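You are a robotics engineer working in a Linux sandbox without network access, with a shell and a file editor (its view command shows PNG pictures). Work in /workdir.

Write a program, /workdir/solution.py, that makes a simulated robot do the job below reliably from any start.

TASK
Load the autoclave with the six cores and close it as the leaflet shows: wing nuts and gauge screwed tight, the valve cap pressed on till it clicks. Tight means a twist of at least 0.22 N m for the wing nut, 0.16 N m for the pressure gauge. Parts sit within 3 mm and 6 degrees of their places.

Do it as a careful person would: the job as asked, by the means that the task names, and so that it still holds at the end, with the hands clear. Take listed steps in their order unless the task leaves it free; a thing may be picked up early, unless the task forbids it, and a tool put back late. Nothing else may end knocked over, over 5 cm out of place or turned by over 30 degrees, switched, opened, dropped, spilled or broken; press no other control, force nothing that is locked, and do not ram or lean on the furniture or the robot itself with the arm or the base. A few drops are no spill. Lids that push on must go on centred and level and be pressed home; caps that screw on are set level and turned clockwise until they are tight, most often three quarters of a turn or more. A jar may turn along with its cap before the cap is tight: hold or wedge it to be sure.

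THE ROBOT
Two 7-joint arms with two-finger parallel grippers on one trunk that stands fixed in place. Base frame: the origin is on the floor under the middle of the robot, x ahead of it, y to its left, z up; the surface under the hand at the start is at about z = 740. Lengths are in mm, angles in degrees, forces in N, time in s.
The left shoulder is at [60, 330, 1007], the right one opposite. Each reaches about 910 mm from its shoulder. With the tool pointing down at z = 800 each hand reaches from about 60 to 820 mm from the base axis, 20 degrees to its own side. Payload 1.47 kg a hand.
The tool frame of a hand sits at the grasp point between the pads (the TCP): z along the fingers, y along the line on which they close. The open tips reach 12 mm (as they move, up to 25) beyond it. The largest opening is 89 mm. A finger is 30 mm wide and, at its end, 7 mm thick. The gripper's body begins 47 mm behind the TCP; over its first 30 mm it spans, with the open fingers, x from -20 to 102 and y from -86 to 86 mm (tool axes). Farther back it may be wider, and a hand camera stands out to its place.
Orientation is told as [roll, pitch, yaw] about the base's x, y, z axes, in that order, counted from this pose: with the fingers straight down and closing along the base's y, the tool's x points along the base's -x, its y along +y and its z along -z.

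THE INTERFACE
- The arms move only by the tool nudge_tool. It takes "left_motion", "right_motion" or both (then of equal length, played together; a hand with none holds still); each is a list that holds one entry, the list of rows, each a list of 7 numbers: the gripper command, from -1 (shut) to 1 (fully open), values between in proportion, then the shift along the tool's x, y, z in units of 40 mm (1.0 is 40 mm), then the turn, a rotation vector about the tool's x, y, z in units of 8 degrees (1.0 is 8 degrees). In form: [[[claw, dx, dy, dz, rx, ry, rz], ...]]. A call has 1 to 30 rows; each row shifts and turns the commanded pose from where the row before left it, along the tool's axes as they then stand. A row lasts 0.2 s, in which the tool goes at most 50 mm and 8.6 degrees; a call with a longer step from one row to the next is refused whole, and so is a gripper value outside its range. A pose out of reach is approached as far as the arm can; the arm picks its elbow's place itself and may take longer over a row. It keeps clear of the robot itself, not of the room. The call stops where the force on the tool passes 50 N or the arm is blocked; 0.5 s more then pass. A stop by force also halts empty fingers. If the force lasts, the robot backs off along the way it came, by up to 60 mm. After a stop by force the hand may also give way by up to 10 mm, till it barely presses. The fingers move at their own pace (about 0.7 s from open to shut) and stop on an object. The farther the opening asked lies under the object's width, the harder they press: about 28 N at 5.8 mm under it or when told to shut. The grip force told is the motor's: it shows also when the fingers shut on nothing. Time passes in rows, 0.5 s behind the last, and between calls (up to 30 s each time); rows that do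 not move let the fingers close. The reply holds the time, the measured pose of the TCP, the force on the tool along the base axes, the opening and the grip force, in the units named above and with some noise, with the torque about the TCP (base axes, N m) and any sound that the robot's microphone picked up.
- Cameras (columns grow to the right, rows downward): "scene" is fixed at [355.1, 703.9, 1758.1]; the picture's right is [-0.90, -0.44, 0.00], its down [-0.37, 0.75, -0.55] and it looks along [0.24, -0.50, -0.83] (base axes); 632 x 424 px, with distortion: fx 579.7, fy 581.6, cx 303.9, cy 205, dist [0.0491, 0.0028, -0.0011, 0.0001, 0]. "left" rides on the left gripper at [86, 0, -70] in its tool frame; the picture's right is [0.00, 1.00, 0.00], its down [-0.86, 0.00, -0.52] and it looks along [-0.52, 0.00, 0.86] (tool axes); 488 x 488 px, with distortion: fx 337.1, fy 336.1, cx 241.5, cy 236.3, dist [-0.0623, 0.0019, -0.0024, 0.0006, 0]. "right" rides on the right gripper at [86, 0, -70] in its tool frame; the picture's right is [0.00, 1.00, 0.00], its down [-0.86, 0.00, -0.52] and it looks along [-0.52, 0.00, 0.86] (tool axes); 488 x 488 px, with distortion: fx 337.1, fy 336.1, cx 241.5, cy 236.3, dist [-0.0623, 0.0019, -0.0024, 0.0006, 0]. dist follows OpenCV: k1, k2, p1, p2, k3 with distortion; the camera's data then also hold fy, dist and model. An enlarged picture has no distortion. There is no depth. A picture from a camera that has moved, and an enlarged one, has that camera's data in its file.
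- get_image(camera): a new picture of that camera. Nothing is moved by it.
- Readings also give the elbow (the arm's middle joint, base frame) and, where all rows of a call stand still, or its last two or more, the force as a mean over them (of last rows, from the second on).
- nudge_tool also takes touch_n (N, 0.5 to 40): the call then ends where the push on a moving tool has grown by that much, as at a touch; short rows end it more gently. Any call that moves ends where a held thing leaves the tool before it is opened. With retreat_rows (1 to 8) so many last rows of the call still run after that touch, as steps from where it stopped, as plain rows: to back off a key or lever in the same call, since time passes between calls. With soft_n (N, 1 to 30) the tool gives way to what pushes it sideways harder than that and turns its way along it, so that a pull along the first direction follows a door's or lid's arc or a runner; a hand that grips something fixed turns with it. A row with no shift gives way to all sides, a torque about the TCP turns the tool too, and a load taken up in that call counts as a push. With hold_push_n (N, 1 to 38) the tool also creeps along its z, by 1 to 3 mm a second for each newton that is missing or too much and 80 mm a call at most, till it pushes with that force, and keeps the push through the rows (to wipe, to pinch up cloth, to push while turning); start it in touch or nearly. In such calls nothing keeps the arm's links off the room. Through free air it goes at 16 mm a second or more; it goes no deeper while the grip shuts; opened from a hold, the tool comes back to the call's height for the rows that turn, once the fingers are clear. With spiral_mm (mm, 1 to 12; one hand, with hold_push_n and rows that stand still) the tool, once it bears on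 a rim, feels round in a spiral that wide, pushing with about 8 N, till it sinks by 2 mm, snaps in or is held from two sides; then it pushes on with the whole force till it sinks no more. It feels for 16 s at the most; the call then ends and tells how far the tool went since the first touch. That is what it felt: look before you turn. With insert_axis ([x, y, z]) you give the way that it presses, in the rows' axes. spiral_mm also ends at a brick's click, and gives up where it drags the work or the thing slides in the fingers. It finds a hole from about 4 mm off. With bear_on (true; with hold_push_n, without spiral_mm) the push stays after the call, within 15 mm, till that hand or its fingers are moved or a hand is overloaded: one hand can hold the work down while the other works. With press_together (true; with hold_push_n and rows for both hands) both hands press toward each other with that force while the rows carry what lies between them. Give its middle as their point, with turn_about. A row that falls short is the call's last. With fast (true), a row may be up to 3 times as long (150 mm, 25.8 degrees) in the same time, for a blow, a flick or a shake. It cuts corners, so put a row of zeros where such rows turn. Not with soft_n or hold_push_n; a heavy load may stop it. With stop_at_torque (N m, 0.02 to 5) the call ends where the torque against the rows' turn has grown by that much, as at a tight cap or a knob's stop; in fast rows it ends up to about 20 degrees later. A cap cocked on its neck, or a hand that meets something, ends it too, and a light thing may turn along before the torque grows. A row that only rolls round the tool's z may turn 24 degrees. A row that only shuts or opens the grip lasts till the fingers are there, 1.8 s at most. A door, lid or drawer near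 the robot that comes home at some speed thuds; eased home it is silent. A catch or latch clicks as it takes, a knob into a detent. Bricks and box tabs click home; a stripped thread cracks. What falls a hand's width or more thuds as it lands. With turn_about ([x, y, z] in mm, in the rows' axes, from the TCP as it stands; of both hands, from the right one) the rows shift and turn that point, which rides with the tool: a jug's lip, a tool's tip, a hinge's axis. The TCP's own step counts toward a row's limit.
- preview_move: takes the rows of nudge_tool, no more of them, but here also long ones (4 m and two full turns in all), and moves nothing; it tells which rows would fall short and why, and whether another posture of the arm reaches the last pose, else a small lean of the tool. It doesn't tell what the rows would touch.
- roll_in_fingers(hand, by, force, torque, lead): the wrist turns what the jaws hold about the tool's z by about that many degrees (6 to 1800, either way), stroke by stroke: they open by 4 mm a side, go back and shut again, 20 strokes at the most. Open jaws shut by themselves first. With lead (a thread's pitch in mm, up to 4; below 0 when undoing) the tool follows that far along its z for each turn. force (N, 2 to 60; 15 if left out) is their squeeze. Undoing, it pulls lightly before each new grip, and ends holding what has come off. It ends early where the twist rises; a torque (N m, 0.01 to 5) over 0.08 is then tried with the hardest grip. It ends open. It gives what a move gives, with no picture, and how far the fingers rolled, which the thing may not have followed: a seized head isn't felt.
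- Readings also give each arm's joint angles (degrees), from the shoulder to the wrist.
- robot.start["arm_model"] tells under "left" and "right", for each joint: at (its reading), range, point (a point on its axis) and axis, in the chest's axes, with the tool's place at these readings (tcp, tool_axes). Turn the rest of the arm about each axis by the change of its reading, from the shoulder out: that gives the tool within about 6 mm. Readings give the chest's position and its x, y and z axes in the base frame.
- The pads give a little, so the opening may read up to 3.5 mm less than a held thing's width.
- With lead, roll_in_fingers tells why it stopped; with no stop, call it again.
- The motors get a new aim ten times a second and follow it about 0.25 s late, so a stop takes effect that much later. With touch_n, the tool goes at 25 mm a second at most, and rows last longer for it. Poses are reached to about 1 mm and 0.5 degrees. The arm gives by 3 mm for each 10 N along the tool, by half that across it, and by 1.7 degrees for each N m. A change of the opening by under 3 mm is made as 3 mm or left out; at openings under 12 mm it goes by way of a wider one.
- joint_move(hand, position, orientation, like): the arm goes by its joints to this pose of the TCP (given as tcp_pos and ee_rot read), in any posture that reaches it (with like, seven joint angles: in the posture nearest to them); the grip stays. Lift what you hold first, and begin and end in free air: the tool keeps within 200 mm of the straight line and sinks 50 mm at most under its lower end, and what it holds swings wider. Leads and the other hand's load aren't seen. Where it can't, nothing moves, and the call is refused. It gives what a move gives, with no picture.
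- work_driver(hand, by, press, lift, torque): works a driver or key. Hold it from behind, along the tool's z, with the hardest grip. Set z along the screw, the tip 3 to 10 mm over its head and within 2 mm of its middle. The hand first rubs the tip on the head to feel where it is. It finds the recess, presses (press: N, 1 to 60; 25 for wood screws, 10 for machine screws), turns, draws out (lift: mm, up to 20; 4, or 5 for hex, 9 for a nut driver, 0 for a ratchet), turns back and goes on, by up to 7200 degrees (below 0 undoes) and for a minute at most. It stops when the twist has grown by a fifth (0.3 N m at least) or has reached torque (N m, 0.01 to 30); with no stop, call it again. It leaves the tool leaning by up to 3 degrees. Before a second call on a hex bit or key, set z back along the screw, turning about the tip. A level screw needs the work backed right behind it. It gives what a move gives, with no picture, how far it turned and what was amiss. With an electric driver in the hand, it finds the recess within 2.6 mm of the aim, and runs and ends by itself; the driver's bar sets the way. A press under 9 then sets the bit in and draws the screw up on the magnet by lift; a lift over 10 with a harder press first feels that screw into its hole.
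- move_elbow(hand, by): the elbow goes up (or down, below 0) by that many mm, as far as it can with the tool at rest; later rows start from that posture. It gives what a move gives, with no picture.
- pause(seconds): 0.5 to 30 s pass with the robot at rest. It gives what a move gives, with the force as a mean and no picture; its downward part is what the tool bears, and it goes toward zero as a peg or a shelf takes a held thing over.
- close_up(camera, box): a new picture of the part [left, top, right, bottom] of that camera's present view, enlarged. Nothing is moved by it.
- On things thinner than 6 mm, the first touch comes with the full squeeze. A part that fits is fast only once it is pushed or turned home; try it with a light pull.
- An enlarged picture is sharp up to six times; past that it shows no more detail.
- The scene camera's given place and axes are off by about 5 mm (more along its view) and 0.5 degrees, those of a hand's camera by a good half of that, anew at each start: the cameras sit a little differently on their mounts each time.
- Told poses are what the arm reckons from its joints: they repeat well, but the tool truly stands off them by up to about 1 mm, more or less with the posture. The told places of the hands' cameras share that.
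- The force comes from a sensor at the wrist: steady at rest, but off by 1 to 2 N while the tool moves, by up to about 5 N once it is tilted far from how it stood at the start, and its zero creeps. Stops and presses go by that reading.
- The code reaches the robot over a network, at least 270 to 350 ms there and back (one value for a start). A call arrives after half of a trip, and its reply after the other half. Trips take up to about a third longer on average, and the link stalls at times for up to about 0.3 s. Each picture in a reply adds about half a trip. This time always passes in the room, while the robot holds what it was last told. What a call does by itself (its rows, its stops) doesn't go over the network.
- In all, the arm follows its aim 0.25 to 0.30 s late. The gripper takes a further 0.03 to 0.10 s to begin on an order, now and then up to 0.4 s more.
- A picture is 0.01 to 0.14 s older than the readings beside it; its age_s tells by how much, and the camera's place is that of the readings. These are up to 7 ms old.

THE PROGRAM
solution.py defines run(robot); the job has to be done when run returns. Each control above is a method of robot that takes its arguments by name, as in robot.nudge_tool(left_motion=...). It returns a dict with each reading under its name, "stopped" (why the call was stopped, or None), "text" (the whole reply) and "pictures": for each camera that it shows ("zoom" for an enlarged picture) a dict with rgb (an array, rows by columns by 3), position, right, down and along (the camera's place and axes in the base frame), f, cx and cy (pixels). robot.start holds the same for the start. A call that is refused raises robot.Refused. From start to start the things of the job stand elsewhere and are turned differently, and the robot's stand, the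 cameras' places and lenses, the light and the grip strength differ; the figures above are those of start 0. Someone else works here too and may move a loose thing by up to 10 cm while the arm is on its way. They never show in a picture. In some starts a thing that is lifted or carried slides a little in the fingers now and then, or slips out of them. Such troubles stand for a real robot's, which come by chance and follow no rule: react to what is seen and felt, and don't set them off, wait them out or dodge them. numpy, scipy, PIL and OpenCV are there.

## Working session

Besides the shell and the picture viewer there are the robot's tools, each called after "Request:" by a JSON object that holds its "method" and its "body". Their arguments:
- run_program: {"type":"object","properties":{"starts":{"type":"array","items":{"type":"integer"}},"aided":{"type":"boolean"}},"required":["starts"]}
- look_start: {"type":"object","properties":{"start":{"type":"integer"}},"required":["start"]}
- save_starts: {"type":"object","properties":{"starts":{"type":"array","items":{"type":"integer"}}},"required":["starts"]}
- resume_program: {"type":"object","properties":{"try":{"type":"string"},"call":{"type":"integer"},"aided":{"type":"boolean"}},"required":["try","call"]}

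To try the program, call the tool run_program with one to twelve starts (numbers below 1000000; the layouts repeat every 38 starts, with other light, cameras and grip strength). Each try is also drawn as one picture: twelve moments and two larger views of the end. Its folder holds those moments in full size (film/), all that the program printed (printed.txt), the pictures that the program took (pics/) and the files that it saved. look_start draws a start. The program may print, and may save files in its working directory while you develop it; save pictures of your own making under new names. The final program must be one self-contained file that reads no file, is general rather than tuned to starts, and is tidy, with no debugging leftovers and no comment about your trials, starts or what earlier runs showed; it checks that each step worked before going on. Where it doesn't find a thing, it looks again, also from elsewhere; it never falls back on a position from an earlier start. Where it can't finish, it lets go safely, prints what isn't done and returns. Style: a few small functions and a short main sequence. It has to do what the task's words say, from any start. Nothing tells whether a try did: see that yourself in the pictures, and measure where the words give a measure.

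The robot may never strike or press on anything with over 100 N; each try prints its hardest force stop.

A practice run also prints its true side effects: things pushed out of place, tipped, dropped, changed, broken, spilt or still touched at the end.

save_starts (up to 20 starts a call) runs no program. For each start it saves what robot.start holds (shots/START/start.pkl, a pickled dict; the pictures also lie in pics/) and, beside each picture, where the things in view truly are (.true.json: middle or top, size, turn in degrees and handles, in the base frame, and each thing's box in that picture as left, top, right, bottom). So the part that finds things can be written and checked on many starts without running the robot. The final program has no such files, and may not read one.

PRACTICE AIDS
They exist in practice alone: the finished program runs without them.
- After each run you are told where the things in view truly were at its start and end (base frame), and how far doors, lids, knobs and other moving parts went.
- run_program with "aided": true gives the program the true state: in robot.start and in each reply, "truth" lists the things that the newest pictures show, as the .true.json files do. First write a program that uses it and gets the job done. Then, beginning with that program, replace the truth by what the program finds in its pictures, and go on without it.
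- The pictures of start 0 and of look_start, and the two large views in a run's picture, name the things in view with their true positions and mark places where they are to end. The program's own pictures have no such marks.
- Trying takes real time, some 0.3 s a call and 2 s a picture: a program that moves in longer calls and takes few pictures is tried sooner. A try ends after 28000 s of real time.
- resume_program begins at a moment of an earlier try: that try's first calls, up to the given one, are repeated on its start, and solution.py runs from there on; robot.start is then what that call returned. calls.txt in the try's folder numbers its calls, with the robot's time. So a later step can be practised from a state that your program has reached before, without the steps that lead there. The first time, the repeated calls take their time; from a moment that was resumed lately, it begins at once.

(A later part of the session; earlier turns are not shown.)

```bash
cd /workdir; cat src/h_handle.py
```

```text
# ---------------------------------------------------------------- planning

def squared(frame):
    """A part's pose made exactly upright if it nearly is, or with its x axis level if it lies."""
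    if slant(frame) < 5:
        return pose(frame[:3, 3]) @ spin(heading(frame[:3, 0]))
    if slant(frame) > 45:
        return frame @ spin(wrap(heading(frame[2]) + 90, 180))
    return frame


def strain(arm, tools, usable):
    """How awkward the usable poses are for the arm; infinite for the rest and for those out of reach."""
    ease, usable = np.full(len(tools), -99.0), usable & (tools[:, 2, 2] < -0.45)
    if usable.any():
        ease[usable] = arm.solve(tools[usable])[1]
    return np.where(ease < -24, np.inf, np.maximum(0, 15 - ease) / 20) + 2 * (1 + tools[:, 2, 2])


def lifted(tools, by):
    return tools + np.multiply.outer(by, pose(UP) - np.eye(4))


def grasps(bench, kind, frame, tight, wide):
    """For each arm and way to hold the part, the best pose to take it from: cost, arm, grip and tool pose."""
    found = []
    for grip in kind.grips:
        parts = np.tile(squared(frame) @ kind.turns, (len(grip.tools), 1, 1))
        tools, hand = parts @ np.repeat(grip.tools, len(kind.turns), axis=0), hand_points(grip.width, grip.width + 12)
        tools = lifted(tools, np.maximum(0, 1.5 - gaps(tight, tools, hand)))
        bite = grip.bite(np.linalg.inv(parts) @ tools)
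        cost = 1.5 * (1 - bite) + 0.5 * (gaps(wide, tools, hand) < 1) + bench.doubt * bench.dice.random(len(tools))
        for arm in bench.arms:
            total = (cost + strain(arm, tools, bite > 0.35)).reshape(len(grip.tools), -1)
            best = total.argmin(1) + len(kind.turns) * np.arange(len(total))
            found += [(total.flat[i], arm, grip, tools[i], parts[i]) for i in best if np.isfinite(total.flat[i])]
    return sorted(found, key=lambda entry: entry[0])


def landing(reliefs, arm, grip, held, seats, drop):
    """The cost of the best seat for a part so held, that seat, and how far above it the hand may have to let go."""
    tools, hand = seats @ inverse(held), hand_points(grip.width + 4)
    rise, worst = (np.maximum(-3, 1 - gaps(relief, tools, hand)) for relief in reliefs)
    cost = (rise + 3) / 5 + np.minimum(worst - rise, 15) / 25 + strain(arm, lifted(tools, rise), rise < drop)
    return cost.min(), seats[cost.argmin()], rise[cost.argmin()]


def free_spots(bench, kind, frame, seat):
    """Bare places on the bench from which the arm nearest to the seat takes a part with ease."""
    room = clearance(bench.relief(1, without=(kind.shape, frame)))
    spots = block(range(300, 800, 15), range(-500, 500, 15), [TABLE])
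    clear, shoulder = under(room, spots) - kind.shape.radius, bench.nearest(seat[:3, 3]).shoulder
    cost = (np.abs(np.linalg.norm((spots - shoulder)[:, :2], axis=1) - 480) + np.linalg.norm(spots - frame[:3, 3], axis=1) / 3
            - 4 * np.minimum(clear, 55) + 60 * bench.doubt * bench.dice.random(len(spots)))
    chosen = []
    for spot in spots[np.argsort(cost)][clear[np.argsort(cost)] > 15]:
        if len(chosen) < 6 and all(np.linalg.norm(spot - other) > 90 for other in chosen):
            chosen.append(spot)
    return chosen


def plan(bench, kind, frame, seats):
    """Arm, grip, tool pose, the part's pose and its goals: the seats if one grasp serves, else a place on the bench.

    None if no hand can take the part as it lies.
    """
    reliefs = [bench.relief(margin, without=(kind.shape, frame)) for margin in (2, 5)]
    options = grasps(bench, kind, frame, *reliefs)
    spots, shoulder = free_spots(bench, kind, frame, seats[0]), bench.nearest(seats[0, :3, 3]).shoulder
    tiers = [(seats, kind.drop, 4 + kind.drop / 5)] + [(pose(spot) @ np.array(standing(360, 30)), 3, 4) for spot in spots]
    if slant(frame) > 45:
        height = -apply(lying(0)[0], kind.shape.corners)[:, 2].min()
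        tiers += [(np.array([pose(spot) @ spin(heading(spot - shoulder) - 90 + by) @ lying(height)[0] @ spin(side)
                             for by in (-40, 0, 40) for side in (0, 180)]), 3, 4) for spot in spots]
    for goals, drop, limit in tiers + [(goals, drop, np.inf) for goals, drop, _ in tiers]:
        best = limit, None
        for cost, arm, grip, tool, part in options:
            if cost < best[0]:
                cost += landing(reliefs, arm, grip, inverse(tool) @ part, goals, drop)[0]
                best = min(best, (cost, (arm, grip, tool, part, goals)), key=lambda entry: entry[0])
        if best[1]:
            log("plan", kind.name, best[1][0].name, "cost", round(best[0], 2), "of", len(options), "direct" if goals is seats else "relay " + desc(goals[0]), "tool", desc(best[1][2]), "in part", desc(inverse(best[1][3]) @ best[1][2]))  #D
            return best[1]
    return None


# ---------------------------------------------------------------- handling

SEARCH = [np.zeros(3), *polar(1.3, [0, 180, 60, 240, 120, 300]), *polar(2.6, [30, 210, 90, 270, 150, 330])]


def line_up(arm, tool, tries=2):
    """Brings the hand right over the pose by its readings, from which the aim drifts off."""
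    for _ in range(tries):
        log("    off", arm.pose[:3, 3] - tool[:3, 3])  #D
        arm.aim = arm.pose
        arm.move(raised(tool, max(0, arm.pose[2, 3] - tool[2, 3])))
        if apart(arm.pose, tool) < 0.5:
            break
    log("    off end", arm.pose[:3, 3] - tool[:3, 3])  #D


def lower(arm, tool, step=10):
    """Takes the hand straight down to the pose or to a touch; returns how far short it stayed."""
    line_up(arm, tool)
    if arm.pose[2, 3] - tool[2, 3] <= 8 or step <= 2 or not arm.move(raised(tool, 8), step=step, touch_n=5):
        arm.move(tool, step=2, touch_n=5, rest=1)
    log("    miss", arm.pose[:3, 3] - tool[:3, 3])  #D
    return arm.pose[2, 3] - tool[2, 3]


def let_go(arm):
    """Eases off, opens the jaws a little and takes the hand straight up."""
    arm.move(raised(arm.aim, arm.pose[2, 3] - arm.aim[2, 3] + 0.5))
    arm.grip(max(arm.opening, arm.width + 5))
    arm.move(raised(arm.aim, 20), step=5)
    arm.move(raised(arm.aim, 50))


def drag(bench, kind, frame):
    """Draws a part toward open bench under the edge of the shut finger tips."""
    highest = max((apply(frame, solid) for solid in kind.shape.solids), key=lambda solid: solid[:, 2].max())
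    top, hand = np.append(highest.mean(0)[:2], highest[:, 2].max()), hand_points(0)
    relief, room = bench.relief(3, without=(kind.shape, frame)), clearance(bench.relief(1, without=(kind.shape, frame)))
    tools = np.array([pose(top, pointing(yaw, tilt)) @ pose([15 * np.sign(tilt), 0, -tip_reach(0)])
                      for yaw in range(0, 360, 20) for tilt in (-45, -25, 0, 25, 45, 60)])
    options = []
    for way, arm in product(polar(75, range(0, 360, 20)), bench.arms):
        free = np.all([gaps(relief, pose(share * way) @ tools, hand) > -2 for share in (0, 0.3, 0.6, 1)], axis=0)
        space = np.minimum(under(room, top + np.outer([0.2, 0.5, 1], way)), 90)
        cost = strain(arm, tools, free) + strain(arm, pose(way) @ tools, free) + np.linalg.norm(top + way - arm.shoulder) / 60
        cost += 2 * bench.doubt * bench.dice.random() - space.sum() / 30 + 9 * (space.min() < 8)
        options.append((cost.min(), arm, tools[cost.argmin()], way))
    cost, arm, tool, way = min(options, key=lambda option: option[0])
    log("drag", kind.name, round(cost, 2), arm.name, desc(tool), way)  #D
    if np.isfinite(cost):
        arm.opening = 0
        glide(bench, arm, tool)
        if lower(arm, raised(tool, -6)) < 9:
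            show(arm, "  on it")  #D
            arm.move(pose(way) @ arm.aim, step=5, hold_push_n=6, insert_axis=(-arm.aim[2, :3]).tolist())
            show(arm, "  dragged")  #D


def take(bench, kind, frame, seats):
    """Grips the part; returns the arm, the grip, the part's pose in the hand and where it can go."""
    for _ in range(3):
        choice = plan(bench, kind, frame, seats)
        if choice is None:
            drag(bench, kind, frame)
            raise Trouble(f"the {kind.name} lies where no hand can take it")
        arm, grip, tool, part, goals = choice
        arm.opening = grip.width + 12
        glide(bench, arm, tool)
        arm.move(rest=1)
        view = snap(arm, middle(kind, frame), kind.shape.radius + 20, bench.things())
        seen, share = fit([view], kind.shape, frame, (2, 2, 0.3, 0.5, 0.5, 3))
        log("  hover", desc(seen), round(share, 2))  #D
        drawn(view, (kind.shape, seen), name="hover_" + kind.name)  #D
        if share < 0.3:
            raise Trouble(f"the {kind.name} has moved")
        shift, frame = pose(middle(kind, seen) - middle(kind, frame)), seen
        if np.linalg.norm(shift[:3, 3]) < 2.5:
            break
    if lower(arm, shift @ tool) > 3:
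        show(arm, "  down")  #D
        raise Trouble(f"something is in the way of the {kind.name}")
    arm.grip(0)
    show(arm, "  shut")  #D
    if abs(arm.width - grip.width) > 4:
        raise Trouble(f"the jaws have missed the {kind.name}")
    bench.spent.append((None, middle(kind, frame)))
    return arm, grip, inverse(arm.pose) @ shift @ part, goals


def in_hand(bench, arm, kind, held):
    """Sees how the part now lies in the hand and, if the pot is in view, where exactly that stands."""
    arm.move(rest=1)
    frame = arm.pose @ held
    view = snap(arm, middle(kind, frame), kind.shape.radius + 15)
    firm, slid = (fit([view], kind.shape, frame, spread, reach, arm.pose[:3, :3])
                  for spread, reach in (((1.5, 1, 0.03, 2, 0.1, 6), 3), ((1.5, 1, 3, 2, 6, 6), 6)))
    frame, share = slid if slid[1] > firm[1] + 0.1 else firm
    log("    firm", desc(inverse(arm.pose) @ firm[0]), round(firm[1], 2), "slid", desc(inverse(arm.pose) @ slid[0]), round(slid[1], 2))  #D
    log("  in hand", desc(held), "->", desc(inverse(arm.pose) @ frame), round(share, 2))  #D
    drawn(view, (kind.shape, frame), name="hand_" + kind.name)  #D
    if share < 0.3:
        raise Trouble(f"the {kind.name} is not in the hand as it should be")
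    if apart(frame, bench.pot) < 100:
        refit_pot(bench, arm, (kind.shape, frame))
    return inverse(arm.pose) @ frame


def deliver(bench, arm, kind, grip, held, goals, drop):
    """Lifts the part and sets it down on the best of the goals, trying round it where it sticks. Returns that goal."""
    if arm.move(raised(arm.aim, 25), step=10):
        raise Trouble(f"the {kind.name} did not come up")
    reliefs = [bench.relief(margin) for margin in (2, 5)]
    for _ in range(3):
        _, goal, rise = landing(reliefs, arm, grip, held, goals, drop + 20)
        glide(bench, arm, goal @ inverse(held), apply(held, kind.shape.corners))
        seat, before, held = inverse(bench.pot) @ goal, held, in_hand(bench, arm, kind, held)
        if np.abs(apply(held, kind.shape.corners) - apply(before, kind.shape.corners)).max() < 3:
            break
    for offset in SEARCH:
        goal = bench.pot @ seat
        tool = pose(offset) @ goal @ inverse(held)
        if rise < 3 or lower(arm, raised(tool, rise), step=5) < 2:
            lower(arm, raised(tool, -3), step=2)
        gap = arm.pose[2, 3] - tool[2, 3]
        show(arm, f"  set: rise {rise:.1f} gap {gap:.1f} part {desc(arm.pose @ held)} goal {desc(goal)}")  #D
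        if abs(arm.width - grip.width) > 4:
            raise Trouble(f"the {kind.name} has left the hand")
        if gap < max(rise + 1, min(drop + 2, 4)):
            if gap > 6:
                arm.move(raised(arm.aim, 1))
                line_up(arm, tool, 6)
            return goal
        arm.move(raised(arm.aim, 5))
        held = in_hand(bench, arm, kind, held)
    raise Trouble(f"the {kind.name} does not go down")


def carry(bench, kind, frame, seats):
    """Takes the part to a seat, or to a better place on the bench; returns where. In trouble it puts it back."""
    arm, grip, held, goals = take(bench, kind, frame, seats)
    source = arm.pose
    for hand in bench.arms:
        hand.heard = ""
    try:
        goal = deliver(bench, arm, kind, grip, held, goals, kind.drop if goals is seats else 3)
    except Trouble:
        arm.move(rest=3)
        if arm.width > 3:
            glide(bench, arm, source, apply(held, kind.shape.corners))
            lower(arm, source, step=2)
        raise
    let_go(arm)
    return goal, goals is seats
```

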